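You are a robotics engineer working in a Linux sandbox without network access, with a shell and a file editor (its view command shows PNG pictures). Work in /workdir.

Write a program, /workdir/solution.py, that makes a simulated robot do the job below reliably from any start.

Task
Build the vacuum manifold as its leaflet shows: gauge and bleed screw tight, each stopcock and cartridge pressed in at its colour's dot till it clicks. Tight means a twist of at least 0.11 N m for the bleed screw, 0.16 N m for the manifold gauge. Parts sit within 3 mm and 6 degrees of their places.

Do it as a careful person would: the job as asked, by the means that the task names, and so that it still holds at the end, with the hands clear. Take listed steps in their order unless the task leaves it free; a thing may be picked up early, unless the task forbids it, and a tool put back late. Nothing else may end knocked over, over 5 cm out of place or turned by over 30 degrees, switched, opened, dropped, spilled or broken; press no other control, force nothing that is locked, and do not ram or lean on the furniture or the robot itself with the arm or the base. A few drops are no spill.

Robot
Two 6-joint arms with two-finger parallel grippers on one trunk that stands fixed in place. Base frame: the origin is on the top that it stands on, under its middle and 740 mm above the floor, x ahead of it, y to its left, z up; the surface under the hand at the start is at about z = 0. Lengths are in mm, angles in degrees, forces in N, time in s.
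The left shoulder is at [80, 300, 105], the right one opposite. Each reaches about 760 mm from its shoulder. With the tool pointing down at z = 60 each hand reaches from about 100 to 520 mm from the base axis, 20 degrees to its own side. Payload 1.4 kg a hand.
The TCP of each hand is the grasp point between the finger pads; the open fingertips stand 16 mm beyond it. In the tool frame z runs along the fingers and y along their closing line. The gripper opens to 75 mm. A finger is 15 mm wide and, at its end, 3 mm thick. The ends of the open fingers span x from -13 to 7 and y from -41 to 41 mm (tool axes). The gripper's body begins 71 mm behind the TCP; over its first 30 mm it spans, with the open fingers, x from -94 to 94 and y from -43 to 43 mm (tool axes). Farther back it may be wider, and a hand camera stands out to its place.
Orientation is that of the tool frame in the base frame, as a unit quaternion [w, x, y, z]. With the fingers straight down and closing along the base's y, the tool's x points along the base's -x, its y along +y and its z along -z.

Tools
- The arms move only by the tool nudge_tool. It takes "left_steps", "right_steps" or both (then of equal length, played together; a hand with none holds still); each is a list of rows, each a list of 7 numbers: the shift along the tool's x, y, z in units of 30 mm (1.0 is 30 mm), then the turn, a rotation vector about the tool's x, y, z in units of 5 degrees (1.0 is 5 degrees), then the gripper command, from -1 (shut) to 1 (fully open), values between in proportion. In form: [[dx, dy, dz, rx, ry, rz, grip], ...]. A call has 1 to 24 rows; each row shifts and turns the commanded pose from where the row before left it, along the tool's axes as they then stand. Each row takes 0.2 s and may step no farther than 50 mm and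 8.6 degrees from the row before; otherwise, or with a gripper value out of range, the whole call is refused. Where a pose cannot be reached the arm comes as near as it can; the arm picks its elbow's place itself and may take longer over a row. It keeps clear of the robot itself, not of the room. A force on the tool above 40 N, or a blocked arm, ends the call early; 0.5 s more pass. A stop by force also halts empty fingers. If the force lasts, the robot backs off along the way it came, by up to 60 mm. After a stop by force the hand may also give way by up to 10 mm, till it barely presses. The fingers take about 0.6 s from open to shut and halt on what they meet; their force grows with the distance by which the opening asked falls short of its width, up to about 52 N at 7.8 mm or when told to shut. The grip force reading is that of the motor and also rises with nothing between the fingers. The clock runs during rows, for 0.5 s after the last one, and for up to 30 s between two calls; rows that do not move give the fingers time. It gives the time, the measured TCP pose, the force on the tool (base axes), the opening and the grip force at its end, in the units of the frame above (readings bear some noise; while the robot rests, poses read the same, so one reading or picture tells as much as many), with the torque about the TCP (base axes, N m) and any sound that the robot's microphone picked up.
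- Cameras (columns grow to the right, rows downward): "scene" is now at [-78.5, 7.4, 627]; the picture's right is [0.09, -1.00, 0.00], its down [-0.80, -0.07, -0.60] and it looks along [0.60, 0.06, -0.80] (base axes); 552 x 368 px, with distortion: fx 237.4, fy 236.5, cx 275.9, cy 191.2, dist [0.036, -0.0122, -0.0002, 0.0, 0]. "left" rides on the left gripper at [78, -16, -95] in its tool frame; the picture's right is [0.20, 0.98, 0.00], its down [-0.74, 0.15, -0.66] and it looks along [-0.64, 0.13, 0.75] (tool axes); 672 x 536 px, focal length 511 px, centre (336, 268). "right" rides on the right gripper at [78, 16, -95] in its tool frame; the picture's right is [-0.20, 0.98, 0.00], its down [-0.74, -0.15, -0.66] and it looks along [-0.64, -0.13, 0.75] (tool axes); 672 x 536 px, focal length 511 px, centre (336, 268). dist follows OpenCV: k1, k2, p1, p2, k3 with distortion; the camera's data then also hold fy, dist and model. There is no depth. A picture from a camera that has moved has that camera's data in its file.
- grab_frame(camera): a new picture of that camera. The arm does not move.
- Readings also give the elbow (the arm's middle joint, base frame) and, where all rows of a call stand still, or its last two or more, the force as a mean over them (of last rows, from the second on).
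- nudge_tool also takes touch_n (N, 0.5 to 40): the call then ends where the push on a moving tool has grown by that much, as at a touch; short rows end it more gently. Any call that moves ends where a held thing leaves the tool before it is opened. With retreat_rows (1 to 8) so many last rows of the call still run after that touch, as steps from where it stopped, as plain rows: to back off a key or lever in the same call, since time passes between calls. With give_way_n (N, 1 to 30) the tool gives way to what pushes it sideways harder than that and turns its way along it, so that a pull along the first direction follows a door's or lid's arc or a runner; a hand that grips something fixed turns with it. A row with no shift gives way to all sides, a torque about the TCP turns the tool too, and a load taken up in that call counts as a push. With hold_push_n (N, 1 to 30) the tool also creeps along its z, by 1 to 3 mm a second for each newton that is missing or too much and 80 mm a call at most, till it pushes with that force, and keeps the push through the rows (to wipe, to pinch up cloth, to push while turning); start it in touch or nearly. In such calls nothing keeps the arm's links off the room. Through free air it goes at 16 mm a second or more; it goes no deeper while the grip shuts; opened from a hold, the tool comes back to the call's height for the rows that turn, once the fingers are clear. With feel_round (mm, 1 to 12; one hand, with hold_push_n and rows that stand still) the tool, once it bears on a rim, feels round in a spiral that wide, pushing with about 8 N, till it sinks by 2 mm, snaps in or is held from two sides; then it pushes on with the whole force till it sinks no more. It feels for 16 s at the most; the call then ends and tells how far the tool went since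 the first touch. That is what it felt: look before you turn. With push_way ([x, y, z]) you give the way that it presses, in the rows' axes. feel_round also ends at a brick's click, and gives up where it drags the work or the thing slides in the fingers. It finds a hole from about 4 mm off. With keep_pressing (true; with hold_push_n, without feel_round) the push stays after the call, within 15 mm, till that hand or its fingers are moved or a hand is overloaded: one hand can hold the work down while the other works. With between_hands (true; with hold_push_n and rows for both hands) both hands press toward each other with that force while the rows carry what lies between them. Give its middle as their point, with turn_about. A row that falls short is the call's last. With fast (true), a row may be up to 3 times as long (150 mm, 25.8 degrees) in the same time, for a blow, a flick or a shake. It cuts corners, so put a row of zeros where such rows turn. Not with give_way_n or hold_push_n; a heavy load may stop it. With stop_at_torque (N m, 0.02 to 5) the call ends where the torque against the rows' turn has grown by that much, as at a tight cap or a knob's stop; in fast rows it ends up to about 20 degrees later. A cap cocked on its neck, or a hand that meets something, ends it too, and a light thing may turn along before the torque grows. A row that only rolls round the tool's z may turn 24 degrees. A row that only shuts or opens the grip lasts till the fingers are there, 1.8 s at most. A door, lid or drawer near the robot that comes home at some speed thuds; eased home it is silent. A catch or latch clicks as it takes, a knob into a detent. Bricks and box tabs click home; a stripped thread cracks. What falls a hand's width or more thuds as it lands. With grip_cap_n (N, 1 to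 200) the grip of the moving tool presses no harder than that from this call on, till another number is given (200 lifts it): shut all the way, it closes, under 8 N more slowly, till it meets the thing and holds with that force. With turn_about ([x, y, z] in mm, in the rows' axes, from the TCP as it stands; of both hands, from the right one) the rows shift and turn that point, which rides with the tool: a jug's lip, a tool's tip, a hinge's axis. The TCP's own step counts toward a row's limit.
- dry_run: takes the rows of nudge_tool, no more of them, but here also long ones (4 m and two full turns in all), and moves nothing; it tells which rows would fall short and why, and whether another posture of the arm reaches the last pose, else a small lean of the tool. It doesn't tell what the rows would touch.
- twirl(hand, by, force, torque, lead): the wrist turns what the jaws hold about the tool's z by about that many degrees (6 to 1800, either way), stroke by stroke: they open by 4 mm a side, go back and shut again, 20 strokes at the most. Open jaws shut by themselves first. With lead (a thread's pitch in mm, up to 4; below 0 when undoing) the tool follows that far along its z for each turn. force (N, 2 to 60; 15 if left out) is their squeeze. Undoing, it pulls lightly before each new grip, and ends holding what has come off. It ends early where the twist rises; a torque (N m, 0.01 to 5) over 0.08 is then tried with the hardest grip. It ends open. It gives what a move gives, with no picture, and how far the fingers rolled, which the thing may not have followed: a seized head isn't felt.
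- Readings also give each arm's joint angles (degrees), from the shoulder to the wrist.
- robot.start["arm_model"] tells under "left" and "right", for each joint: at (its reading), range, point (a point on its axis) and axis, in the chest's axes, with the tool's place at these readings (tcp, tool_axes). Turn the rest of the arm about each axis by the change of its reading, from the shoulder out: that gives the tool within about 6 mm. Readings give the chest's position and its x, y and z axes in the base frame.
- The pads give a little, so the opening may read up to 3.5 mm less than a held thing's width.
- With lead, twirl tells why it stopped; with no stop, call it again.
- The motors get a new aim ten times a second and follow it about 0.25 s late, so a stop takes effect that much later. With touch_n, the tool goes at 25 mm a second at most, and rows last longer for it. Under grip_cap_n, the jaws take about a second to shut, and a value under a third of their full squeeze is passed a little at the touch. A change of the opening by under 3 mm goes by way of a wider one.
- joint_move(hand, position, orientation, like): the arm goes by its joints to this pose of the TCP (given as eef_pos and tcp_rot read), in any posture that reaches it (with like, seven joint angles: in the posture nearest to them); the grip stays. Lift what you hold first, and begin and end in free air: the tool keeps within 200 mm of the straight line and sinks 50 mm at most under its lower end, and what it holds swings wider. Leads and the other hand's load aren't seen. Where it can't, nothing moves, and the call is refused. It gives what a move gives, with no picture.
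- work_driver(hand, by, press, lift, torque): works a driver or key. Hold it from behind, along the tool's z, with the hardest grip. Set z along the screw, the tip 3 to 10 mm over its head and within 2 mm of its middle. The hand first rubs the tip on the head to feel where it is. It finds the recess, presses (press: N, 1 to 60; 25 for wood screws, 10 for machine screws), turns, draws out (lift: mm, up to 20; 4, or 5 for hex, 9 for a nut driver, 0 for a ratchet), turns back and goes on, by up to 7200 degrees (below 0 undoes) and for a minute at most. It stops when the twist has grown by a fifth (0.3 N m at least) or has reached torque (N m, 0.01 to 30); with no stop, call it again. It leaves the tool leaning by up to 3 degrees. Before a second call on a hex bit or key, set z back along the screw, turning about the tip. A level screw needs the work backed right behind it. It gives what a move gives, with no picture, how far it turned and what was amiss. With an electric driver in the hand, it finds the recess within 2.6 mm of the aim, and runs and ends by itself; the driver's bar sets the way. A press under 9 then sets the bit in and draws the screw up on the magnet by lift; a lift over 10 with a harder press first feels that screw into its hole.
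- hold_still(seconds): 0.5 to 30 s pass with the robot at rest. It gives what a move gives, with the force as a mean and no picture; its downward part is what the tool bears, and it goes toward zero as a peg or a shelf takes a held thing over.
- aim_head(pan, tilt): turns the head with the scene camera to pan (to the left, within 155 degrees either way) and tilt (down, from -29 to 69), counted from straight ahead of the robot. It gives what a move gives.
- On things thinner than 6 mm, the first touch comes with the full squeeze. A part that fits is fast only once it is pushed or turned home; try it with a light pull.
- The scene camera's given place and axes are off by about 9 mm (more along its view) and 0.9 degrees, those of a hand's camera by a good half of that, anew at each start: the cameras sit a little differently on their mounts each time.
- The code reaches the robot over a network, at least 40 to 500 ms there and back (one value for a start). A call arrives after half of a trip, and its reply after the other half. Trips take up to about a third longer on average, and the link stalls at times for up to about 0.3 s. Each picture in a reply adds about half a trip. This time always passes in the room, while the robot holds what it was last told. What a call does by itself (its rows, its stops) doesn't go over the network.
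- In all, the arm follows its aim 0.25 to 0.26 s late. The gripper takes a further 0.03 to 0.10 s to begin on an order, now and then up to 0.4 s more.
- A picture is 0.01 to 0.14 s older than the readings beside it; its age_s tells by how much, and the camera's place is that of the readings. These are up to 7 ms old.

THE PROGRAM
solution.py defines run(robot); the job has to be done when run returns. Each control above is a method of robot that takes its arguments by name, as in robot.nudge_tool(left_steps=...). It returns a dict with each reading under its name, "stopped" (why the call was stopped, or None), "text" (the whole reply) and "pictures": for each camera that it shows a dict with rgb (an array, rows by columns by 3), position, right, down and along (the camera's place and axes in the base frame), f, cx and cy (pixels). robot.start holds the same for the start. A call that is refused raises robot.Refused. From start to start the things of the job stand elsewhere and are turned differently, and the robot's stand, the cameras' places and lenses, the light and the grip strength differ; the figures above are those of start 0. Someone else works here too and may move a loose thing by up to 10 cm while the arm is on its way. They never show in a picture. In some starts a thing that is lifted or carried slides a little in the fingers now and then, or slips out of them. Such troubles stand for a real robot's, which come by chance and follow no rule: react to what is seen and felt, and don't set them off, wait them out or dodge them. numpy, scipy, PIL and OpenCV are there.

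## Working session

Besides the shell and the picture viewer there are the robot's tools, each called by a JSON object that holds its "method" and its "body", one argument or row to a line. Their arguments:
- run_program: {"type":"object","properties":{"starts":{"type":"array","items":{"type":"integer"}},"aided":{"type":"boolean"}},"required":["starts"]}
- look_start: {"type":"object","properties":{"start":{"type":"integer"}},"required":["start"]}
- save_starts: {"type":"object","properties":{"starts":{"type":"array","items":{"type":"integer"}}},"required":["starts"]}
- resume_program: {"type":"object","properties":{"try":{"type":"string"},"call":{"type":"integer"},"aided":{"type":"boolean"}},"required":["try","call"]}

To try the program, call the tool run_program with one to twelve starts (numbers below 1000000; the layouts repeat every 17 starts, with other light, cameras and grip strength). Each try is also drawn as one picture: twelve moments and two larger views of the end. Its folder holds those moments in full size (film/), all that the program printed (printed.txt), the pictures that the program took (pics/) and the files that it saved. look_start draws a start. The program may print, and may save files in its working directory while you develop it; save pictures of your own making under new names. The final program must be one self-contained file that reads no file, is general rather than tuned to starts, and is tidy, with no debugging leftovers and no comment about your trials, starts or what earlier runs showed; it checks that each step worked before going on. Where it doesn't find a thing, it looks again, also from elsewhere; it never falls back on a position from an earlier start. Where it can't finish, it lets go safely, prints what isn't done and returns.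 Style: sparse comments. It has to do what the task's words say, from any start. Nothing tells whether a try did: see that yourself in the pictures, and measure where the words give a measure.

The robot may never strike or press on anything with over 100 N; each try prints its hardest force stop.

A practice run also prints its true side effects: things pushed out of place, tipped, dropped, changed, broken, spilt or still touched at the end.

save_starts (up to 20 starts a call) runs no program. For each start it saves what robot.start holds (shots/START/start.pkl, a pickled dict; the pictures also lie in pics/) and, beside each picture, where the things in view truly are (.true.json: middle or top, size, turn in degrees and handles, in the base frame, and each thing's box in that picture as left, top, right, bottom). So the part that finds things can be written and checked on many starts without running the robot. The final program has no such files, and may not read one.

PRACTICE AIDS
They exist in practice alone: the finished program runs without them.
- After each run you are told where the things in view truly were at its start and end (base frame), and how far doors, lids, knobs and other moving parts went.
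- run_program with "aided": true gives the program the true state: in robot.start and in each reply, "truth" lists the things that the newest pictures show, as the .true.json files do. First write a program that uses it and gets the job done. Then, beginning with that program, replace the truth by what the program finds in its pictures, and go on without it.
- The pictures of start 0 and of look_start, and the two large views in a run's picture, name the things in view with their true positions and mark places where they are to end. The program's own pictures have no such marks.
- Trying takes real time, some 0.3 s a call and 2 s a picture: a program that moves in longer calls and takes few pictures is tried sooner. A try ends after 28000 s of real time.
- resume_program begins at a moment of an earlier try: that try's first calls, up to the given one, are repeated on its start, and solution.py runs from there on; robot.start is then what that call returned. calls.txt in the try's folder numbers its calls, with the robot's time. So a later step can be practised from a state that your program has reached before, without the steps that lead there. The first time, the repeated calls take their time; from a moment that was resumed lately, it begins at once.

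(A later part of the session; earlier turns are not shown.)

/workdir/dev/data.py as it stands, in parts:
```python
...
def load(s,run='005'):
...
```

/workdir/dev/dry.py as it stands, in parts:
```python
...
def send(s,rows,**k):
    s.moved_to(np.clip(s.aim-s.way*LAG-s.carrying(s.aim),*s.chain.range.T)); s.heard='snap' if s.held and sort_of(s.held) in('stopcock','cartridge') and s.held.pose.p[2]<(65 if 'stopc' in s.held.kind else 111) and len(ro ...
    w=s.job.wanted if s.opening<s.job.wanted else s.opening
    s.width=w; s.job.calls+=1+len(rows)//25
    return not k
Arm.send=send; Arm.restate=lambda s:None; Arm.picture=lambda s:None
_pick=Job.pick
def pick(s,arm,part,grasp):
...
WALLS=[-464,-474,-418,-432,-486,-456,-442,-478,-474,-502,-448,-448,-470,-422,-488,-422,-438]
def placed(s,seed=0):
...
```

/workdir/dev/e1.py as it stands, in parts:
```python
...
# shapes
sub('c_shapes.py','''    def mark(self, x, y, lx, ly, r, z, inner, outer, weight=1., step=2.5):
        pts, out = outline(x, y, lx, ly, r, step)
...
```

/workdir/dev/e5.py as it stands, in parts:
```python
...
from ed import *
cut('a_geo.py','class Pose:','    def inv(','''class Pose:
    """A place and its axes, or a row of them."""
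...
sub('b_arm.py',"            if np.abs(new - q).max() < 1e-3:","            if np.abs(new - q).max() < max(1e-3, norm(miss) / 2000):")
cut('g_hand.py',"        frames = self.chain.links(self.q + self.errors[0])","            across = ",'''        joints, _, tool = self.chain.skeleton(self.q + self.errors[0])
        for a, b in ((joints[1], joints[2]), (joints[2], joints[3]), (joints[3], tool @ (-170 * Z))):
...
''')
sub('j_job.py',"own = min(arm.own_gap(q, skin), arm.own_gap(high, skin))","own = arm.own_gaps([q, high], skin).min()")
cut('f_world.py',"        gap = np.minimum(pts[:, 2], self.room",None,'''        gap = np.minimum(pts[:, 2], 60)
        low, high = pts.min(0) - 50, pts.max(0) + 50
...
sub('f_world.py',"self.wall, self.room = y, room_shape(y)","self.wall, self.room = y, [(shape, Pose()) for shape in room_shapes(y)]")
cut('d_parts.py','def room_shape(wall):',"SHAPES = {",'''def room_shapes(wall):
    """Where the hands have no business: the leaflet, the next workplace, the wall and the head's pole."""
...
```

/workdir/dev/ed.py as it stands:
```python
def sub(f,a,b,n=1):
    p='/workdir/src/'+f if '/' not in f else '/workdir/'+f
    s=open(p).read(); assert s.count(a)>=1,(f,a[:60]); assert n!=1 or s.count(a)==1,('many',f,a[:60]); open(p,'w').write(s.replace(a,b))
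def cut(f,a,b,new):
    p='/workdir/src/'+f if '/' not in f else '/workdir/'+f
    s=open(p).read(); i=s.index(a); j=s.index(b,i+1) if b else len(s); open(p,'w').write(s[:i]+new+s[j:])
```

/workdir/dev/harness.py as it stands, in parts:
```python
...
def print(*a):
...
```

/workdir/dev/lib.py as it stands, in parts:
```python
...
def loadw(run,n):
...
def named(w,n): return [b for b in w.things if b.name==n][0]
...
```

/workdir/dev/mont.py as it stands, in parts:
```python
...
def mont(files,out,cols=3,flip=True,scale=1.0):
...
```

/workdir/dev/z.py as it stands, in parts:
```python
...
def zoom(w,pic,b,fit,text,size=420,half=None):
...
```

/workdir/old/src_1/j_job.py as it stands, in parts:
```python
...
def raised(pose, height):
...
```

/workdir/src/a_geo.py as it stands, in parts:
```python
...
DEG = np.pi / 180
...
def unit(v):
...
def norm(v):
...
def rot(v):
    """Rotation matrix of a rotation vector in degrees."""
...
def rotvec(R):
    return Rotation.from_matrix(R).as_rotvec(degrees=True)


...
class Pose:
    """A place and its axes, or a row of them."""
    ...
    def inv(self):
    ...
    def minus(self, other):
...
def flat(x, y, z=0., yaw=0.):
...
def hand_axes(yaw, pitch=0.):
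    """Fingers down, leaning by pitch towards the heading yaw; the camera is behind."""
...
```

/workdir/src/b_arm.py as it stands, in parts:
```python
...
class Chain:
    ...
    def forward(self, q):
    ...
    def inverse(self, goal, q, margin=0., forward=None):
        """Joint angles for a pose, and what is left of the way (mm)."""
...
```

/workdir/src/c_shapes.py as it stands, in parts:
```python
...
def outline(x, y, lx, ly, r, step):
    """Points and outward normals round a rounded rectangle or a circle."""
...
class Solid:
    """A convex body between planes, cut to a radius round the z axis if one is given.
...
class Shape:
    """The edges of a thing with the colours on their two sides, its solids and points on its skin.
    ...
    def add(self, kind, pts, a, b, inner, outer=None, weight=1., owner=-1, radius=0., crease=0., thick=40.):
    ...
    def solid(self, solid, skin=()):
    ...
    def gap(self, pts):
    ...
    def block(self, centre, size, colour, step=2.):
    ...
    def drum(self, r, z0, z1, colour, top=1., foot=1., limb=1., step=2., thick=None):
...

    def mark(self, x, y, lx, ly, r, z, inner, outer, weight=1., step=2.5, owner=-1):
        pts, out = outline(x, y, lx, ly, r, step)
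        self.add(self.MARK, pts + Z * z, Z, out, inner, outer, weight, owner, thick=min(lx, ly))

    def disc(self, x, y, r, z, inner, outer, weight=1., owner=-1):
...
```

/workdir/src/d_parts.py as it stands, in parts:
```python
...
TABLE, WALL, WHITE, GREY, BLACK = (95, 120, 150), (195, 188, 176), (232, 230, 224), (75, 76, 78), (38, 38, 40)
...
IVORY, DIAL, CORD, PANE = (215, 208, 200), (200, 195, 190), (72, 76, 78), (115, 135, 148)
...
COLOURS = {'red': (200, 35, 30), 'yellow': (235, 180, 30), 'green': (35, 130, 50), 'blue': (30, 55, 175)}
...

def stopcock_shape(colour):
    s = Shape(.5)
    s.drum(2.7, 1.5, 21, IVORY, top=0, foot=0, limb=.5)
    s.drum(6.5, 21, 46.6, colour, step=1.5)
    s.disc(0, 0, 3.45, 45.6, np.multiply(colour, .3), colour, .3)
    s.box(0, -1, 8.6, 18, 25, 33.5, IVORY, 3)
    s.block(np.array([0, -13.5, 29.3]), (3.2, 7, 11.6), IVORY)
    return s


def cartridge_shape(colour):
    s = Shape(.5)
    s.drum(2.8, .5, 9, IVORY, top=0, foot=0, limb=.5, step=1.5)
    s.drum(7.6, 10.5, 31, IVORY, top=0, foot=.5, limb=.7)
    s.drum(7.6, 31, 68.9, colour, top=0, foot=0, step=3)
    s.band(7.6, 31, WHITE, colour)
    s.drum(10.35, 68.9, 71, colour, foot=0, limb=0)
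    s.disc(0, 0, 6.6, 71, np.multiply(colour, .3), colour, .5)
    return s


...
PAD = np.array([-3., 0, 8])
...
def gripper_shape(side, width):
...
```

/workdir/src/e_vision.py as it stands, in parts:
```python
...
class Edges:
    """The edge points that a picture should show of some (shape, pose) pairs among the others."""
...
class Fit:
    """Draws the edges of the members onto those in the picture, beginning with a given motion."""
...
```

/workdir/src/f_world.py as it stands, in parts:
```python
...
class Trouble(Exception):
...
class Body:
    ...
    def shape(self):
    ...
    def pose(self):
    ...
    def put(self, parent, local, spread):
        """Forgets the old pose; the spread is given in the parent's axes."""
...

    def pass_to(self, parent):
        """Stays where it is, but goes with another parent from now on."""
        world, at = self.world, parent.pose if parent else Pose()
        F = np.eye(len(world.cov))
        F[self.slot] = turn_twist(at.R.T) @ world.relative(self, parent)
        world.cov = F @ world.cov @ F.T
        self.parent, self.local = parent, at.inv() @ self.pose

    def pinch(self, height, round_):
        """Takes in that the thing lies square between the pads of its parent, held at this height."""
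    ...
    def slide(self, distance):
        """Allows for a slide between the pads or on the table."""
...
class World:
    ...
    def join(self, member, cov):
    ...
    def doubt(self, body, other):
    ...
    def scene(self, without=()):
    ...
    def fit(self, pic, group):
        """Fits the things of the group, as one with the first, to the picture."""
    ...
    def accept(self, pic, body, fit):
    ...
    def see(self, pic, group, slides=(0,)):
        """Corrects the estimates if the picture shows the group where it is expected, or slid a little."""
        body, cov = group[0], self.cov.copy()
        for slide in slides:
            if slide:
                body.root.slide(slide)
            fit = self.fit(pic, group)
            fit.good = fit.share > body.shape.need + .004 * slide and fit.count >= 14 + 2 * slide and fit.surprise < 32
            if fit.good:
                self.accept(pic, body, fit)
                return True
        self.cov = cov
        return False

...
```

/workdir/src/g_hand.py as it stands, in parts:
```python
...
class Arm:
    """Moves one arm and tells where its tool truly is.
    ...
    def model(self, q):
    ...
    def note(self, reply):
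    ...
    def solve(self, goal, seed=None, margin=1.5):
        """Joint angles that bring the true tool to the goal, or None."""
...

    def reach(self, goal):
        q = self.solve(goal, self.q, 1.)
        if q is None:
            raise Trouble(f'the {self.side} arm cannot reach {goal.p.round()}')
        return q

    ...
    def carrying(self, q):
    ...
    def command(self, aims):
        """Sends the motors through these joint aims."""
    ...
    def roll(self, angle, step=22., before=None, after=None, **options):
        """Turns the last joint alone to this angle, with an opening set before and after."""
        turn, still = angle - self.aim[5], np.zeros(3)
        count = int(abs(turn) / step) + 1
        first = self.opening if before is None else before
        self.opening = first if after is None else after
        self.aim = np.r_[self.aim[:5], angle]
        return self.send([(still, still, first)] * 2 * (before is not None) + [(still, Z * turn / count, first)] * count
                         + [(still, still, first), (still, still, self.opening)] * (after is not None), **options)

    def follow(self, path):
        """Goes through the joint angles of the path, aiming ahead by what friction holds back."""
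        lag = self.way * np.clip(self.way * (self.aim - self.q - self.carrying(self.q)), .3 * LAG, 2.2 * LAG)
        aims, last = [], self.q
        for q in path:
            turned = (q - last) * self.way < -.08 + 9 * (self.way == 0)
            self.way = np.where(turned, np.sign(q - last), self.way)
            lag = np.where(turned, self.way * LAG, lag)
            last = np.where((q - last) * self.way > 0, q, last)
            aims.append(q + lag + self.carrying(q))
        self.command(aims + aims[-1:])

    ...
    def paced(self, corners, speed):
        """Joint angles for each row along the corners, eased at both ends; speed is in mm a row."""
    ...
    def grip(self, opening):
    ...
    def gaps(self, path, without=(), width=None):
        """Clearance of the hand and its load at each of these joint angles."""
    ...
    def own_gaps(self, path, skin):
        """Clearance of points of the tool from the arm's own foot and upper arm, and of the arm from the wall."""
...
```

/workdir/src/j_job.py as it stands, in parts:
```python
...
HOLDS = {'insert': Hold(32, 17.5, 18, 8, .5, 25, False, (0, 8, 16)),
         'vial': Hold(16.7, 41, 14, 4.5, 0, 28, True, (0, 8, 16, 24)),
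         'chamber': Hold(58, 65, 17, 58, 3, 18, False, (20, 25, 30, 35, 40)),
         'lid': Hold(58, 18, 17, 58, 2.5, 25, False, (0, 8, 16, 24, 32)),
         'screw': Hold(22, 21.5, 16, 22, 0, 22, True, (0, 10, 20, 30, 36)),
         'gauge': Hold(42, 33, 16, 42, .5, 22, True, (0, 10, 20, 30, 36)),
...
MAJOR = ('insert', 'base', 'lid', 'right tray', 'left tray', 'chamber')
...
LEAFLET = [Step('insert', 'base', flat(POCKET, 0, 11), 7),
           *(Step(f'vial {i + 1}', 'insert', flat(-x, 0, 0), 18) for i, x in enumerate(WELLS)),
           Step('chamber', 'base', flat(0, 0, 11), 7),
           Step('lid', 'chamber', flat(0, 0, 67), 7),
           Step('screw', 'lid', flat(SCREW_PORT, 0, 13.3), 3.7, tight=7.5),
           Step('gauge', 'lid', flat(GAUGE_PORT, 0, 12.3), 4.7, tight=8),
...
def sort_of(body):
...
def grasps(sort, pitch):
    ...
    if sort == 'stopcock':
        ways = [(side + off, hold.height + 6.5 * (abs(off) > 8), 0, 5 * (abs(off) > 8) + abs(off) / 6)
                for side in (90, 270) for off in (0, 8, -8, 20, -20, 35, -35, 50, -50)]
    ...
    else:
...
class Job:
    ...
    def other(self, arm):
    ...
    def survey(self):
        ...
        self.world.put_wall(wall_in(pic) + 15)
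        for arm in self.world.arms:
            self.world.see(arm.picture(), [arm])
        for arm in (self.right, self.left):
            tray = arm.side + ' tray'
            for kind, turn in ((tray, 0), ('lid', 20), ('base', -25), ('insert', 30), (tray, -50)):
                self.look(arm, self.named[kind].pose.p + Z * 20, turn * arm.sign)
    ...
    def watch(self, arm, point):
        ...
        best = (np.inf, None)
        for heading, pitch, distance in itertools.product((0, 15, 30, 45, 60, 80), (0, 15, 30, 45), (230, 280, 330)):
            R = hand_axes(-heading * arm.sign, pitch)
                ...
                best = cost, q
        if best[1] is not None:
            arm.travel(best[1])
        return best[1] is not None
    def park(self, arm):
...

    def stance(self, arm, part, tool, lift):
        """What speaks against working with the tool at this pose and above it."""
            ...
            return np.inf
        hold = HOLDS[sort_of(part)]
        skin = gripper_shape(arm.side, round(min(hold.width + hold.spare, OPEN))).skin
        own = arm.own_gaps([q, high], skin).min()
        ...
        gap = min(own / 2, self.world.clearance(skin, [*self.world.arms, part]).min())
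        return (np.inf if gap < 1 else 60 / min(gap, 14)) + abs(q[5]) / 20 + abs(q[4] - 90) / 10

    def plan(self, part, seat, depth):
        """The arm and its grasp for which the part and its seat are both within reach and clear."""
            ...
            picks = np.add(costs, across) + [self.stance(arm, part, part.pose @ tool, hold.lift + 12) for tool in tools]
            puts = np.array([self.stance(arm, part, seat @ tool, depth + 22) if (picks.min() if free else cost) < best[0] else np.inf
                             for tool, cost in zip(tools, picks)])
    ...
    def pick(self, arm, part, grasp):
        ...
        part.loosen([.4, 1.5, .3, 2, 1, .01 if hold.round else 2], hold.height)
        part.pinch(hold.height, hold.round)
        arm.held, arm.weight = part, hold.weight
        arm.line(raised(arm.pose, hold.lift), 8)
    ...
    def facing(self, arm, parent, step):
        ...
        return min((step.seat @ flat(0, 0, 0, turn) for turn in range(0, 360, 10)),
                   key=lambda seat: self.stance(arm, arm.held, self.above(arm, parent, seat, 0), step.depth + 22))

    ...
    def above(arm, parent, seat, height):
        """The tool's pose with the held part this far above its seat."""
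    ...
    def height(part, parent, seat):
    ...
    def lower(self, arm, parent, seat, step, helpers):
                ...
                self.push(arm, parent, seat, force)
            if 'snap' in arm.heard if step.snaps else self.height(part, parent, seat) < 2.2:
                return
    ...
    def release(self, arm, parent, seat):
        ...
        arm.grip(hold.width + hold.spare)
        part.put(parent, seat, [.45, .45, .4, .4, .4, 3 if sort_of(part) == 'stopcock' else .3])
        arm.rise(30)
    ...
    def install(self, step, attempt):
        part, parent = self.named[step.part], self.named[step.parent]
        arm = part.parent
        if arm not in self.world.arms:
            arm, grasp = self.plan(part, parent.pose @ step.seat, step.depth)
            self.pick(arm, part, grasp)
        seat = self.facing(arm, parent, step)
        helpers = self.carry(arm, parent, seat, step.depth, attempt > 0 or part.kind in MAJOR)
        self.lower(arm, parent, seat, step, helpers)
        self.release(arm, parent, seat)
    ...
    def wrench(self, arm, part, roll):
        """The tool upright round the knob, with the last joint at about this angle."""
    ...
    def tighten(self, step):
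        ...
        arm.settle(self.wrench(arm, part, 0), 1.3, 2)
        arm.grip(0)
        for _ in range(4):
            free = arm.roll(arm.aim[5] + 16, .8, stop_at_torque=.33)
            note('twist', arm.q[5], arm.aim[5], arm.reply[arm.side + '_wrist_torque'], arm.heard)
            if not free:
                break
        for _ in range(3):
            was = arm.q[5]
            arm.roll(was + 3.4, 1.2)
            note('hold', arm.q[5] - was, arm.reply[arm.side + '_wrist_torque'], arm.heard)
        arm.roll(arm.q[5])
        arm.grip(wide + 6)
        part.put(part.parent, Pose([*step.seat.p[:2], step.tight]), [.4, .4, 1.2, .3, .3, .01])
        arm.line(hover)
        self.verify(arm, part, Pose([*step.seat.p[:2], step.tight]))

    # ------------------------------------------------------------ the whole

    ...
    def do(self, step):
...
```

```bash
cd /workdir; cat > dev/e6.py <<'E'
from ed import *
sub('c_shapes.py','''    def mark(self''','''    def boss(self, r, y0, y1, z, colour, weight=1.):
        """A drum along y, seen from its end y0."""
        out = outline(0, 0, 2 * r, 2 * r, r, 1.5)[1][:, [0, 2, 1]]
        own = self.solid(Solid([-Y, Y, *out], [-y0, y1, *(r + z * out[:, 2])], colour), [out[::3] * r + [0, y0, z]])
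        self.add(self.RIM, out * r + [0, y0, z], -Y, out, colour, weight=weight, owner=own)
        for side in (1, -1):
            self.add(self.LIMB, [[0, y, z] for y in np.arange(y0 + 1, y1, 1.5)], Y * side, Z, colour, weight=weight,
                     owner=own, radius=r)
        return out

    def mark(self''')
cut('d_parts.py','def stopcock_shape','def cartridge_shape','''def stopcock_shape(colour):
    s = Shape(.45)
    s.drum(2.7, 1.5, 21, IVORY, top=0, foot=0, limb=.4)
    s.drum(6.5, 21, 46.6, np.multiply(colour, .8), step=1.5)
    s.disc(0, 0, 3.45, 45.6, np.multiply(colour, .3), colour, .3)
    out = s.boss(HUB[0], HUB[1], -4, HUB[2], WHITE)
    joint = out * HUB[0] - Y * np.sqrt(6.5 ** 2 - (out[:, :1] * HUB[0]) ** 2) + Z * HUB[2]
    s.add(s.MARK, joint, unit(joint * [1, 1, 0]), out, np.multiply(WHITE, .7), np.multiply(colour, .8))
    s.block(np.array(HANDLE[:3]), HANDLE[3:], IVORY)
    return s


HUB = 4.3, -10, 29.3
HANDLE = 0, -13.5, 29.3, 3.2, 7, 11.6


''')
E
cd dev && python e6.py && cd .. && python dev/z.py 'green stopcock' 015_start4 464 474 015_start3 452 'red stopcock' 392 386 'blue stopcock' 479  'yellow stopcock' 417 015_start4 431
```

```text
(no output)
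```

View /workdir/v/a.png

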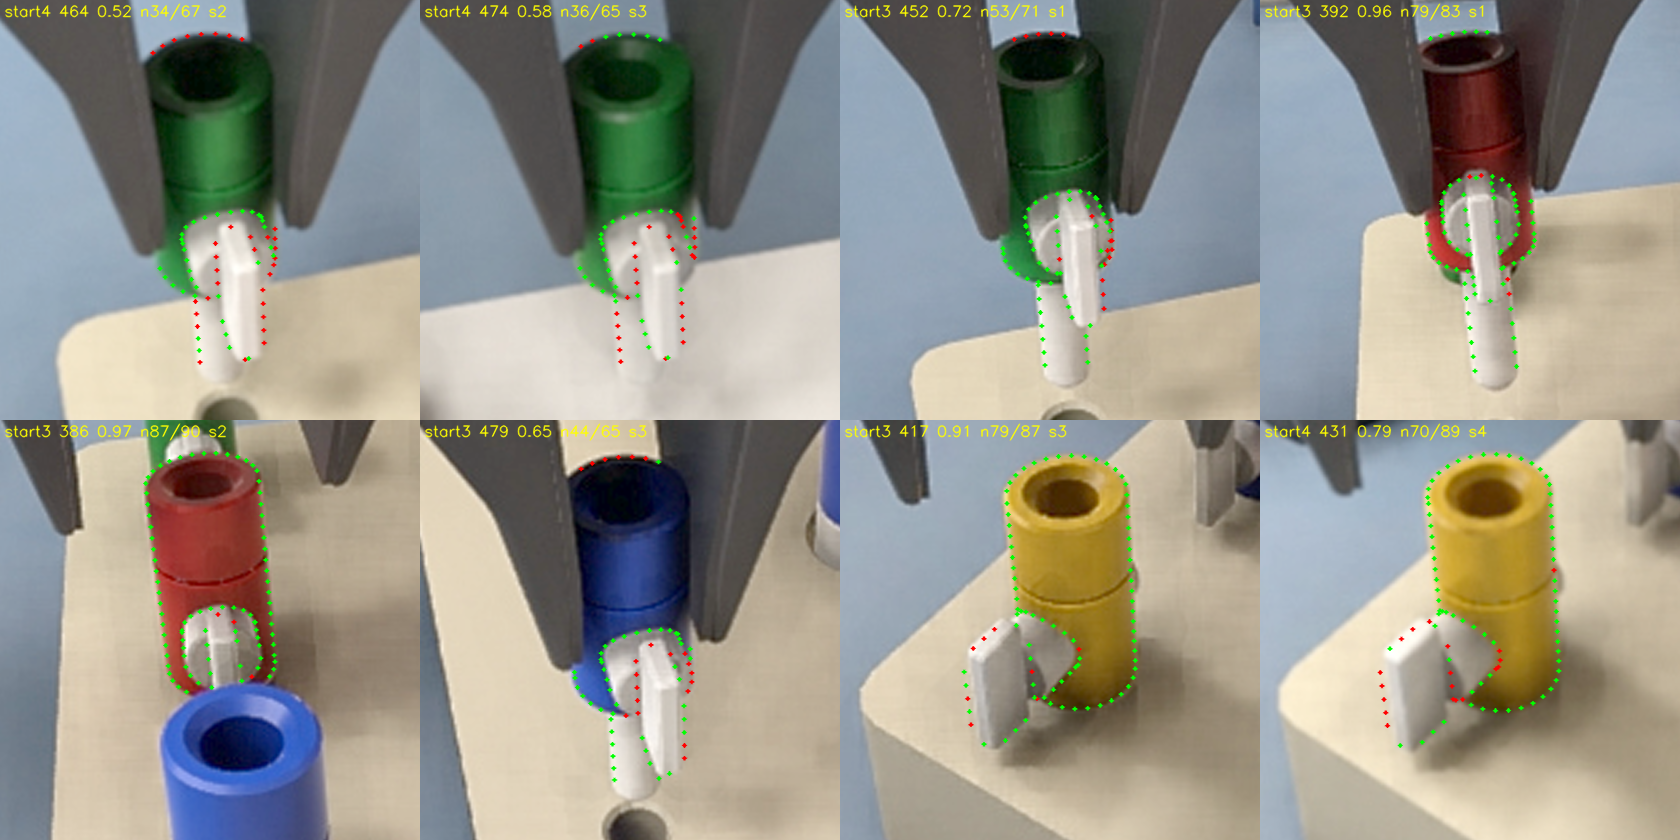

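```bash
cd /workdir; sed -i 's/s.disc(0, 0, 3.45, 45.6, np.multiply(colour, .3), colour, .3)/s.disc(0, 0, 3.45, 45.6, np.multiply(colour, .3), colour, .3, owner=1)/' src/d_parts.py; cat > dev/f1.py <<'E'
import sys; sys.path.insert(0,'/workdir/dev')
from lib import *
import lib
data=[]
for run,lo in (('015_start3',380),('015_start4',395)):
    for f in sorted(glob.glob(f'runs/{run}/w0*.pkl')):
        n=int(f[-8:-4])
        if n<lo: continue
        w,pic=loadw(run,n)
        if pic.grain!=1: continue
        pic.pose=pic.camera.pose
        for b in w.things:
            if 'stopcock' in b.kind and norm(b.pose.p-pic.pose.p)<200 and Edges(pic,[(b.shape,b.pose)],w.scene([b])).n>55 and not('yellow' in b.kind and b.parent.__class__ is Arm or 'yellow' in b.kind and getattr(b.parent,'kind','')=='lid'):
                data.append((pic,b,w.scene([b]),w.doubt(b,pic.camera)+np.diag([.3,.3,.3,.3,.3,1.5])**2))
print(len(data)); data=data[::2]
def score(v):
    lib.HUB=tuple(v[:3]); lib.HANDLE=(0,v[3],v[4],v[5],v[6],v[7]); S={c:stopcock_shape(COLOURS[c]) for c in COLOURS}; t=[]
    for pic,b,oth,cov in data:
        f=Fit(pic,[(S[b.kind.split()[0]],b.pose)],oth,cov,np.zeros(6))
        e=f.edges; t.append((e.weight@(f.seen*np.exp(-(f.offsets/.8)**2)))/e.weight.sum())
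    return np.mean(t)
v=np.array([4.3,-10,29.3,-13.5,29.3,3.2,7,11.6]); best=score(v); print(best)
for step in (.6,.4,.25):
    for i in range(8):
        for s in (1,-1):
            while 1:
                u=v.copy(); u[i]+=s*step*(.5 if i==0 else 1); sc=score(u)
                if sc<=best: break
                best,v=sc,u
    print(best,v,flush=True)
E
OMP_NUM_THREADS=1 timeout 500 python dev/f1.py
```

```text
41
0.5523486032318383
0.6256296191152281 [  4.3 -10.6  29.3 -11.7  28.7   2.6   8.2  11.6]
0.6655584192573663 [  4.1 -11.   29.7 -11.3  28.7   2.6   8.6  11.6]
0.6665870501437651 [  4.1  -11.    29.7  -11.3   28.7    2.6    8.6   11.85]
```

```bash
cd /workdir; cat > dev/e7.py <<'E'
from ed import *
cut('d_parts.py','    out = s.boss(HUB','def cartridge_shape','''    out = s.boss(4.1, -11, -4, 29.6, WHITE)
    joint = out * 4.1 - Y * np.sqrt(6.5 ** 2 - (out[:, :1] * 4.1) ** 2) + Z * 29.6
    s.add(s.MARK, joint, unit(joint * [1, 1, 0]), out, np.multiply(WHITE, .7), np.multiply(colour, .8))
    s.block(np.array([0, -11.4, 28.8]), (2.6, 8.4, 11.7), IVORY)
    return s


''')
sub('c_shapes.py','def boss(self, r, y0, y1, z, colour, weight=1.):','def boss(self, r, y0, y1, z, colour):')
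sub('c_shapes.py','-Y, out, colour, weight=weight, owner=own)','-Y, out, colour, owner=own)')
sub('c_shapes.py','''Y * side, Z, colour, weight=weight,
                     owner=own, radius=r)''','''Y * side, Z, colour, owner=own, radius=r)''')
E
cd dev && python e7.py && cd .. && cat > /tmp/a.py <<'E'
import sys; sys.path.insert(0,'/workdir/dev')
from z import *
ims=[]
for run,n,name in [('015_start4',464,'green'),('015_start4',474,'green'),('015_start4',435,'yellow'),('015_start3',421,'yellow'),('015_start3',440,'yellow'),('015_start4',454,'yellow'),('015_start3',498,'blue'),('015_start3',469,'green')]:
    w,pic=loadw(run,n); b=named(w,name+' stopcock'); ax=b.local.R[:,2]
    w.cov[b.slot,b.slot][3:,3:]+=np.outer(ax,ax)*64
    pic.pose=pic.camera.pose
    if not isinstance(b.parent,Arm): w.see(pic,[named(w,'lid')])
    f=w.fit(pic,[b]); was=b.local; w.accept(pic,b,f)
    ims.append(zoom(w,pic,b,f,'%s %s %.2f n%d/%d s%.0f dyaw %.1f'%(run[-1:],n,f.share,f.count,f.edges.n,f.surprise,b.local.minus(was)[3:]@ax)))
    print(run,n,name,b.local.yaw,np.sqrt(ax@w.cov[b.slot,b.slot][3:,3:]@ax))
mont(ims,'/workdir/v/a.png',4,False,1)
E
python /tmp/a.py
```

```text
015_start4 464 green -90.38301774651676 0.41857971314419057
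015_start4 474 green -90.18015903140638 0.4254202707639732
015_start4 435 yellow -49.93274566694977 0.4660586993984297
015_start3 421 yellow -54.29051855033813 0.4425367670044799
015_start3 440 yellow 13.983546078962808 0.42912620565680504
015_start4 454 yellow 8.296799356676042 0.4621412381810733
015_start3 498 blue 2.601869067322152 0.37701633020372943
015_start3 469 green 0.10737001338906818 0.3597128186218687
```

View /workdir/v/a.png

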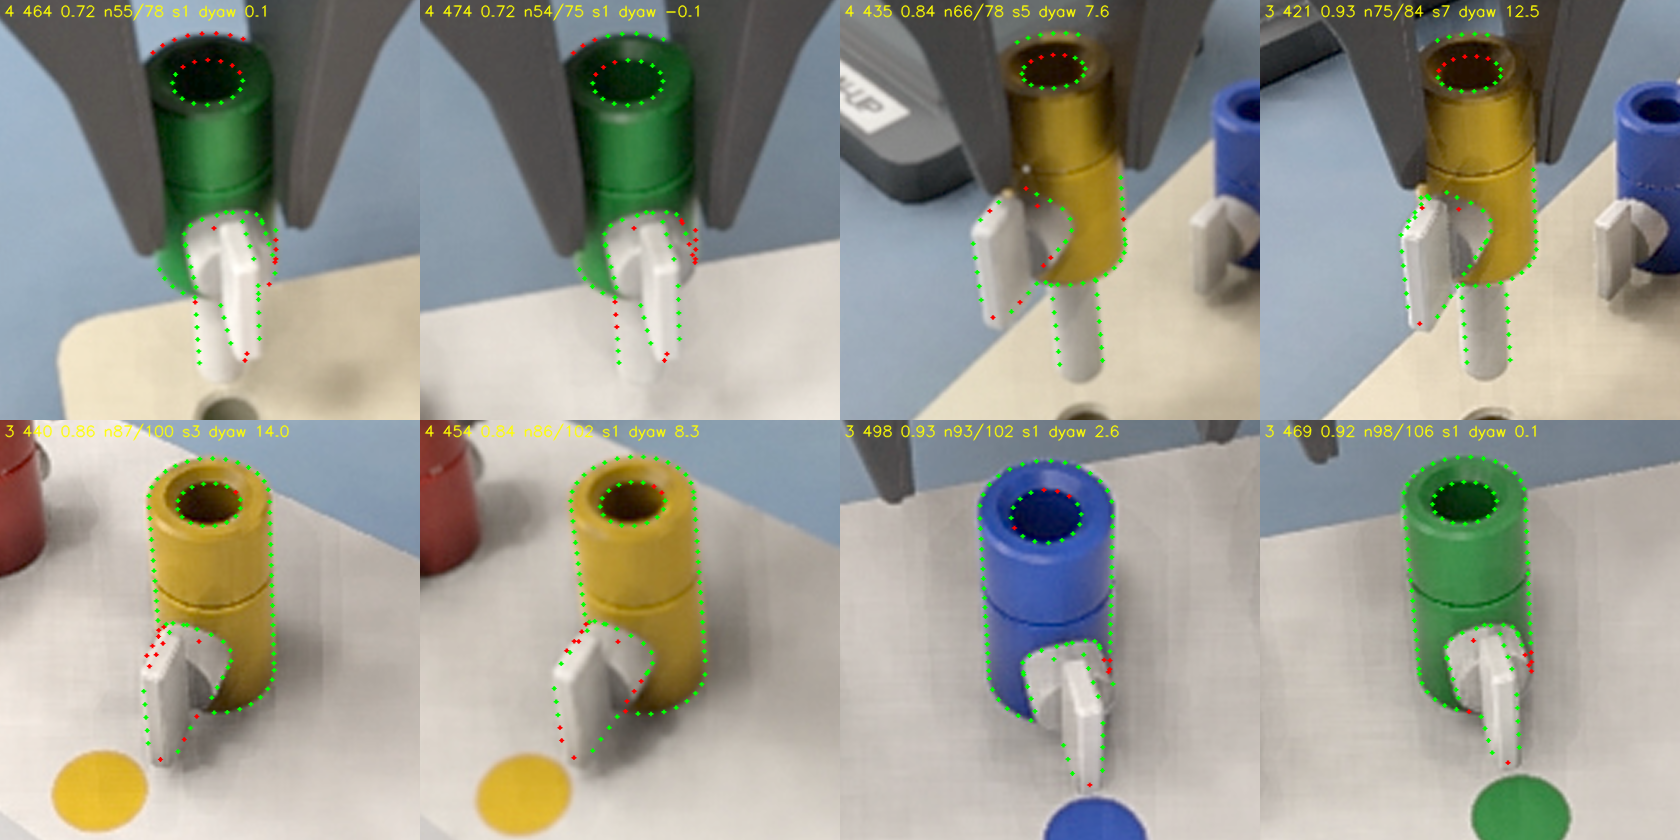

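```bash
cd /workdir; cat > /tmp/a.py <<'E'
import sys; sys.path.insert(0,'/workdir/dev')
from lib import *
g=gripper_shape('right',12)
t=np.linspace(0,6.28,24)
pts=np.vstack([[ [4.1*np.cos(a),y,29.6+4.1*np.sin(a)] for a in t for y in np.arange(-11,8.1,1)],[[x,y,z] for x in(-1.3,1.3) for y in np.arange(-15.6,-7,1) for z in (23,29,34.7)]])
pts=pts[np.hypot(pts[:,0],pts[:,1])>6.7]
for pitch in (0,10,20,28,35,42):
    row=[]
    for off in (0,8,14,20,28,35,50,70,90):
        R=hand_axes(90+off,pitch)
        for h in np.arange(36,54,.5):
            tool=Pose([0,0,h]-R@PAD,R)
            if min(g.gap(tool.inv()@(pts+Z*d)).min() for d in (0,2))>.6: break
        row.append(h)
    print(pitch,row)
E
python /tmp/a.py
```

```text
0 [np.float64(36.0), np.float64(36.0), np.float64(43.0), np.float64(44.0), np.float64(45.0), np.float64(46.5), np.float64(46.5), np.float64(46.0), np.float64(45.5)]
10 [np.float64(36.0), np.float64(36.0), np.float64(42.5), np.float64(44.0), np.float64(45.0), np.float64(46.0), np.float64(47.5), np.float64(47.5), np.float64(46.5)]
20 [np.float64(36.0), np.float64(36.0), np.float64(39.0), np.float64(43.5), np.float64(45.5), np.float64(46.0), np.float64(48.5), np.float64(48.5), np.float64(47.5)]
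28 [np.float64(36.0), np.float64(36.0), np.float64(38.5), np.float64(41.5), np.float64(43.5), np.float64(45.0), np.float64(46.5), np.float64(48.5), np.float64(48.5)]
35 [np.float64(36.0), np.float64(36.0), np.float64(38.5), np.float64(40.5), np.float64(42.0), np.float64(43.5), np.float64(45.5), np.float64(48.0), np.float64(48.5)]
42 [np.float64(36.0), np.float64(36.0), np.float64(38.5), np.float64(41.0), np.float64(43.0), np.float64(44.0), np.float64(46.0), np.float64(47.5), np.float64(48.5)]
```

```bash
cd /workdir; cat > dev/e8.py <<'E'
from ed import *
sub('d_parts.py','''    s = Shape(.45)
    s.drum(2.7''','''    s = Shape(.58)
    s.drum(2.7''')
sub('f_world.py','''            fit.good = fit.share > body.shape.need + .004 * slide and fit.count >= 14 + 2 * slide and fit.surprise < 32
''','''            need = body.shape.need + (.004 * slide if slide else -.12 * (body.parent in self.arms))
            fit.good = fit.share > need and fit.count >= 14 + 2 * slide and fit.surprise < 32
''')
sub('f_world.py','''    def pass_to(self''','''    def spin(self, angle):
        """Allows for a turn about the thing's own axis."""
        axis = np.r_[0, 0, 0, self.local.R[:, 2] * angle]
        self.world.cov[self.slot, self.slot] += np.outer(axis, axis)

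    def pass_to(self''')
sub('g_hand.py','''        """Turns the last joint alone to this angle, with an opening set before and after."""''','''        """Turns the tool about its z till the last joint is at about this angle; an opening can be set before and after."""''')
sub('g_hand.py','''        self.aim = np.r_[self.aim[:5], angle]
''','''        self.aim = self.chain.inverse(self.chain.forward(self.aim) @ flat(0, 0, 0, turn), np.r_[self.aim[:5], angle])[0]
        self.way = np.zeros(6)
''')
sub('g_hand.py','aiming ahead by what friction holds back.','aiming ahead by what friction and backlash hold back.')
sub('g_hand.py','aims.append(q + lag + self.carrying(q))','aims.append(q + lag - self.errors[1] * (self.way - self.sense) + self.carrying(q))')
sub('g_hand.py','''    def reach(self''','''    def slack(self, q):
        return np.abs(self.chain.range - q[:, None]).min()

    def reach(self''')
sub('j_job.py','''hold.height + 6.5 * (abs(off) > 8), 0, 5 * (abs(off) > 8) + abs(off) / 6)''','''hold.height + 1.3 * abs(off) ** .5 * (abs(off) > 8), 0, 5 * (abs(off) > 8) + abs(off) / 5)''')
cut('j_job.py','    def stance(','        hold = HOLDS[sort_of(part)]\n        skin','''    def stance(self, arm, part, tool, lift, slack=5):
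        """What speaks against working with the tool at this pose and above it."""
        q = arm.solve(tool, margin=1.7)
        high = None if q is None else arm.solve(raised(tool, lift), q, 1.7)
        if high is None:
            return np.inf
        tight = 2.5 * max(0, slack - min(arm.slack(q), arm.slack(high)))
''')
sub('j_job.py','60 / min(gap, 14)) + abs(q[5])','60 / min(gap, 14)) + tight + abs(q[5])')
sub('j_job.py','self.stance(arm, part, seat @ tool, depth + 22) if','self.stance(arm, part, seat @ tool, depth + 21, 9) if')
sub('j_job.py','self.above(arm, parent, seat, 0), step.depth + 22))','self.above(arm, parent, seat, 0), step.depth + 21))')
sub('j_job.py','''        part.pinch(hold.height, hold.round)
''','''        part.spin(5 * (sort_of(part) == 'stopcock'))
        part.pinch(hold.height, hold.round)
''')
sub('j_job.py',"3 if sort_of(part) == 'stopcock' else .3]","5 if sort_of(part) == 'stopcock' else .3]")
sub('j_job.py','self.height(part, parent, seat) < 2.2:','self.height(part, parent, seat) < max(2.2, .3 * step.depth):')
cut('j_job.py','        for heading, pitch, distance in itertools.product((0, 15','        if best[1] is not None:\n            arm.travel','''        for heading, pitch, distance in itertools.product((15, 30, 0, 45, 60, 80, -20), (0, 15, 30, 45, 60), (230, 280, 330, 390)):
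            R = hand_axes(-heading * arm.sign, pitch)
            goal = Pose(point - R @ (arm.camera.local.p + unit([-.52, .1 * arm.sign, .85]) * distance), R)
            cost = abs(heading - 20) + distance / 3
            q = arm.solve(goal) if cost < best[0] else None
            if q is not None and arm.gaps([q])[0] > 38:
                best = cost, q
''')
sub('j_job.py','''        arm = part.parent
        if arm not in self.world.arms:
            arm, grasp = self.plan(part, parent.pose @ step.seat, step.depth)
            self.pick(arm, part, grasp)
''','''        arm = part.parent
        if arm in self.world.arms:
            part.slide(1.5)
        else:
            arm, grasp = self.plan(part, parent.pose @ step.seat, step.depth)
            self.pick(arm, part, grasp)
''')
cut('j_job.py','        arm.grip(0)\n','        arm.roll(arm.q[5])\n','''        arm.grip(0)
        if arm.width < hold.width - 5:
            raise Trouble(f'the fingers missed the {part.name}')
        for _ in range(4):
            free = arm.roll(arm.aim[5] + 16, .8, stop_at_torque=.3)
            note('twist', arm.q[5], arm.aim[5], arm.reply[arm.side + '_wrist_torque'], arm.heard)
            if not free:
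                break
        for _ in range(12):
            was = arm.q[5]
            arm.roll(was + 3.4, 1.2)
            note('hold', arm.q[5] - was, arm.reply[arm.side + '_wrist_torque'], arm.heard)
            if arm.q[5] - was < .45 and arm.reply[arm.side + '_wrist_torque'] @ -arm.pose.R[:, 2] > .32:
                break
        else:
            raise Trouble(f'the {part.name} is not tight')
''')
sub('j_job.py','''        for arm in self.world.arms:
            if arm.gaps([arm.q])[0] < 25:''','''        for arm in self.world.arms:
            if not arm.held and arm.width > arm.opening + 1:
                arm.command([arm.q])
                arm.grip(arm.width + 14)
            if arm.gaps([arm.q])[0] < 25:''')
sub('dev/dry.py',"    s.width=w;","    s.reply={**s.reply,s.side+'_wrist_torque':np.array([0,0,.4])}\n    s.width=w;")
E
cd dev; python e8.py; cd ..; cat > dev/sh.py <<'E'
import sys; sys.path.insert(0,'/workdir/dev')
from cmp import *
from collections import defaultdict
D=defaultdict(list)
for r in glob.glob(f'/workdir/runs/{sys.argv[1]}*/log.pkl'):
    for n,grain,g,share,count,en,sur,good in pickle.load(open(r,'rb'))[2]:
        if grain==1 and en>=12: D[g.split()[-1] if not g.startswith('vial') else 'vial'].append(share)
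for k,v in D.items(): print(k,len(v),np.percentile(v,[0,2,5,10,25,50]))
E
python dev/sh.py 015
```

```text
fingers 8 [0.77 0.77 0.78 0.79 0.82 0.9 ]
tray 214 [0.33 0.57 0.67 0.78 0.87 0.93]
chamber 131 [0.03 0.31 0.6  0.65 0.8  0.92]
lid 233 [0.29 0.53 0.6  0.76 0.91 0.98]
base 189 [0.   0.01 0.38 0.65 0.81 0.88]
insert 125 [0.61 0.65 0.71 0.75 0.82 0.88]
vial 100 [0.67 0.83 0.85 0.87 0.92 0.96]
screw 21 [0.8  0.8  0.8  0.85 0.93 0.96]
gauge 19 [0.77 0.78 0.8  0.82 0.86 0.88]
stopcock 54 [0.31 0.4  0.41 0.45 0.55 0.79]
cartridge 9 [0.72 0.72 0.73 0.74 0.77 0.84]
```

```bash
cd /workdir; python - <<'E'
import sys; sys.path.insert(0,'dev')
from ed import *
sub('dev/dry.py',"_pick=Job.pick","_roll=Arm.roll\nArm.roll=lambda s,a,step=22.,**k: _roll(s,a,step,**k) if step!=1.2 else None\n_carry=Job.carry\nif os.environ.get('W'): Job.carry=lambda s,a,b,c,d,e:_carry(s,a,b,c,d,True)\n_pick=Job.pick")
sub('a_geo.py','''    return Rotation.from_matrix(R).as_rotvec(degrees=True)''','''    return cv2.Rodrigues(R)[0][:, 0] / DEG''')
E
python - <<'E'
import sys; sys.path.insert(0,'/workdir/dev')
from lib import *
rng=np.random.default_rng(0)
for s in (1e-5,1e-3,.01,.1,1,50,100):
    print(s,max(norm(rotvec(rot(v))-Rotation.from_matrix(rot(v)).as_rotvec(degrees=True)) for v in rng.normal(size=(200,3))*s))
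print(rotvec(rot([0,0,179.99])),rotvec(rot([0,180,0])))
E
export OMP_NUM_THREADS=1 W=1; (timeout 280 python dev/dry.py "[6,7,2]" > /tmp/dry1.txt 2>&1 &) ; timeout 280 python dev/dry.py "[8,15,16]" > /tmp/dry2.txt 2>&1; sleep 10; cat /tmp/dry1.txt /tmp/dry2.txt
```

```text
1e-05 3.934973487984728e-05
0.001 0.0005512252828066597
0.01 1.6629801735299035e-10
0.1 1.9341927972625798e-11
1 3.894920562053753e-12
50 2.503087863744971e-13
100 1.1436367987982512e-11
[  0.     0.   179.99] [  0. 180.   0.]
6 73s 293 in:l0 v1:l8 v2:l0 v3:l8 v4:l8 ch:r40 li:r8 sc:l20 ga:l20 rs:r35 ys:r28 gs:r20 bs:r20 rc:r28 yc:r28 gc:r28 bc:r20
7 68s 295 in:l0 v1:l8 v2:l0 v3:l0 v4:l0 ch:l30 li:r8 sc:l20 ga:l20 rs:r28 ys:r20 gs:r20 bs:r20 rc:r28 yc:r28 gc:r28 bc:r20
8 76s 290 in:l0 v1:l0 NOWATCH v2:l0 v3:l0 v4:l0 ch:r40 li:l8 sc:l10 ga:l20 NOWATCH rs:r35 ys:r28 gs:r20 bs:r20 rc:r28 yc:r28 gc:r28 bc:r28
15 85s 281 in:l0 NOWATCH v1:l0 NOWATCH v2:l0 NOWATCH v3:l0 NOWATCH v4:l0 NOWATCH ch:l20 li:l0 sc:l10 ga:l20 rs:r35 NOWATCH ys:r20 gs:r28 bs:r20 rc:r28 NOWATCH yc:r28 gc:r28 bc:r28
16 39s 138 in:l0 v1:l0 v2:l0 v3:l0 v4:l0 <<no clear way for the right arm; trying again>> <<no clear way for the right arm; trying again>> <<no clear way for the right arm; trying again>> ch:l20 <<no clear way for the right arm; trying again>> ch:l20 li:l8 sc:l10 <<no way to turn the screw; trying again>> <<no way to turn the screw; trying again>> <<no way to turn the screw; trying again>> <<no way to turn the screw; trying again>> ENDED the screw could not be fitted
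```

```bash
cd /workdir; cat /tmp/dry1.txt | tail -1; cat > /tmp/a.py <<'E'
import sys; sys.path.insert(0,'/workdir/dev')
from dry import *
for s in range(17):
    job=placed(s); print(s,WALLS[s],' '.join('%s(%d,%d,%d)'%(k[:5],*job.named[k].pose.p[:2],job.named[k].pose.yaw) for k in MAJOR))
job=placed(16)
for arm in job.world.arms: job.park(arm)
for st in LEAFLET[:8]:
    job.named[st.part].put(job.named[st.parent],st.seat,np.zeros(6))
p=job.named['screw']; print(p.pose.p)
for arm in job.world.arms:
    for roll in (-100,-50,0,50,100):
        t=job.wrench(arm,p,roll); q=arm.solve(t,margin=-5); print(arm.side,roll,q,job.stance(arm,p,t,5))
E
python /tmp/a.py
```

```text
2 73s 285 in:l0 NOWATCH v1:l0 NOWATCH v2:l0 v3:l0 v4:l0 ch:l25 li:l8 sc:l10 ga:l20 rs:r28 NOWATCH ys:l28 NOWATCH gs:r20 bs:r20 rc:r28 NOWATCH yc:r28 gc:l28 bc:r20
0 -464 inser(210,-82,-96) base(305,-50,-85) lid(428,7,-89) right(349,-302,-114) left (279,214,-87) chamb(515,83,-86)
1 -474 inser(185,-59,-79) base(295,-52,-91) lid(395,-51,-86) right(322,-308,-102) left (258,222,-126) chamb(499,-116,-91)
2 -418 inser(159,-46,-71) base(260,24,-91) lid(367,80,-85) right(244,-235,-110) left (295,306,-88) chamb(460,10,-87)
3 -432 inser(170,-12,-85) base(297,13,-89) lid(405,11,-98) right(305,-260,-75) left (335,296,-63) chamb(504,15,-87)
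4 -486 inser(197,-2,-93) base(305,-53,-87) lid(412,-8,-93) right(319,-279,-75) left (352,202,-85) chamb(520,-112,-93)
5 -456 inser(197,-3,-81) base(314,25,-91) lid(412,20,-90) right(305,-259,-104) left (294,263,-121) chamb(498,-30,-84)
6 -442 inser(196,54,-77) base(313,14,-91) lid(405,-36,-91) right(346,-241,-92) left (421,256,-100) chamb(502,56,-95)
7 -478 inser(189,33,-81) base(314,-4,-91) lid(412,-8,-91) right(291,-304,-55) left (370,250,-104) chamb(506,3,-80)
8 -474 inser(182,-5,-62) base(300,-24,-91) lid(411,-3,-87) right(315,-243,-107) left (255,219,-79) chamb(517,-30,-92)
9 -502 inser(205,-82,-59) base(317,-37,-88) lid(412,-30,-90) right(473,-243,-92) left (287,210,-105) chamb(512,-43,-81)
10 -448 inser(139,-48,-80) base(253,30,-88) lid(361,33,-92) right(288,-192,-105) left (285,298,-52) chamb(459,-77,-90)
11 -448 inser(122,12,-107) base(268,9,-88) lid(362,20,-90) right(301,-209,-88) left (349,258,-119) chamb(444,-83,-93)
12 -470 inser(191,19,-106) base(297,-34,-90) lid(412,-13,-96) right(319,-294,-102) left (390,207,-118) chamb(515,-19,-82)
13 -422 inser(168,56,-87) base(260,33,-85) lid(369,35,-91) right(238,-212,-129) left (319,241,-96) chamb(473,59,-94)
14 -488 inser(192,-106,-88) base(303,-18,-89) lid(427,-51,-90) right(327,-291,-102) left (284,237,-56) chamb(510,6,-88)
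15 -422 inser(137,26,-107) base(259,24,-90) lid(354,21,-89) right(258,-208,-110) left (280,257,-98) chamb(457,30,-96)
16 -438 inser(213,-32,-90) base(312,27,-88) lid(413,24,-87) right(277,-261,-62) left (288,283,-121) chamb(495,78,-91)
[313.71 -21.97  91.3 ]
left -100 [47.14 28.84 70.05 79.28 92.28 92.7 ] 9.149011942982257
left -50 [48.97 39.01 53.63 85.48 92.24 44.53] inf
left 0 [53.47 44.3  44.37 89.43 92.24 -0.98] inf
left 50 [ 57.94  38.88  53.66  85.56  92.27 -46.51] inf
left 100 None inf
right -100 [ 52.79  21.47  79.97  78.39  90.88 -95.72] 9.159568462266844
right -50 [ 50.87  30.83  66.12  83.29  90.76 -47.64] 10.537015629578157
right 0 [45.97 35.4  58.91 86.15 90.42 -2.55] inf
right 50 [40.97 31.32 65.52 83.56 90.06 42.46] 10.886080916211846
right 100 [38.8  22.09 79.31 78.66 89.89 90.3 ] 8.811821353308769
```

```bash
cd /workdir; cat > /tmp/a.py <<'E'
import sys; sys.path.insert(0,'/workdir/dev')
from dry import *
import lib
job=placed(16)
for arm in job.world.arms: job.park(arm)
for st in LEAFLET[:4]:
    job.named[st.part].put(job.named[st.parent],st.seat,np.zeros(6))
_route=Arm.route
def route(s,goal,m):
    try: return _route(s,goal,m)
    except Trouble:
        print('from',s.q,'to',goal,s.model(goal).p); path=np.array(s.paced([s.q,goal],25))
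        print(s.gaps(path).round()); print(s.own_gaps(path,s.shape.skin).round()); print(s.gaps(path,[job.other(s)]).round()); print(job.other(s).pose.p,job.other(s).q); sys.exit()
Arm.route=route
job.do(LEAFLET[4]); job.do(LEAFLET[5])
E
W=1 python /tmp/a.py
```

```text
from [  0.08 -12.02  94.32  74.56  91.43  -0.7 ] to [ 86.29  36.11  67.47  72.85 134.74  84.27] [159.89 138.    84.08]
[ 50.  50.  50.  50.  50.  50.  50.  50.  50.  50.  27.   1. -25. -41. -42. -28. -23.   2.  33.  47.  44.]
[ 83.  85.  85.  87.  91.  96. 103. 111. 121. 132. 139. 139. 140. 142. 144. 148. 152. 152. 153. 151. 150.]
[50. 50. 50. 50. 50. 50. 50. 50. 50. 50. 50. 50. 50. 50. 49. 37. 47. 50. 50. 47. 44.]
[309.09 128.36  97.84] [ 42.7   11.41  97.87  69.08  92.19 -47.98]
```

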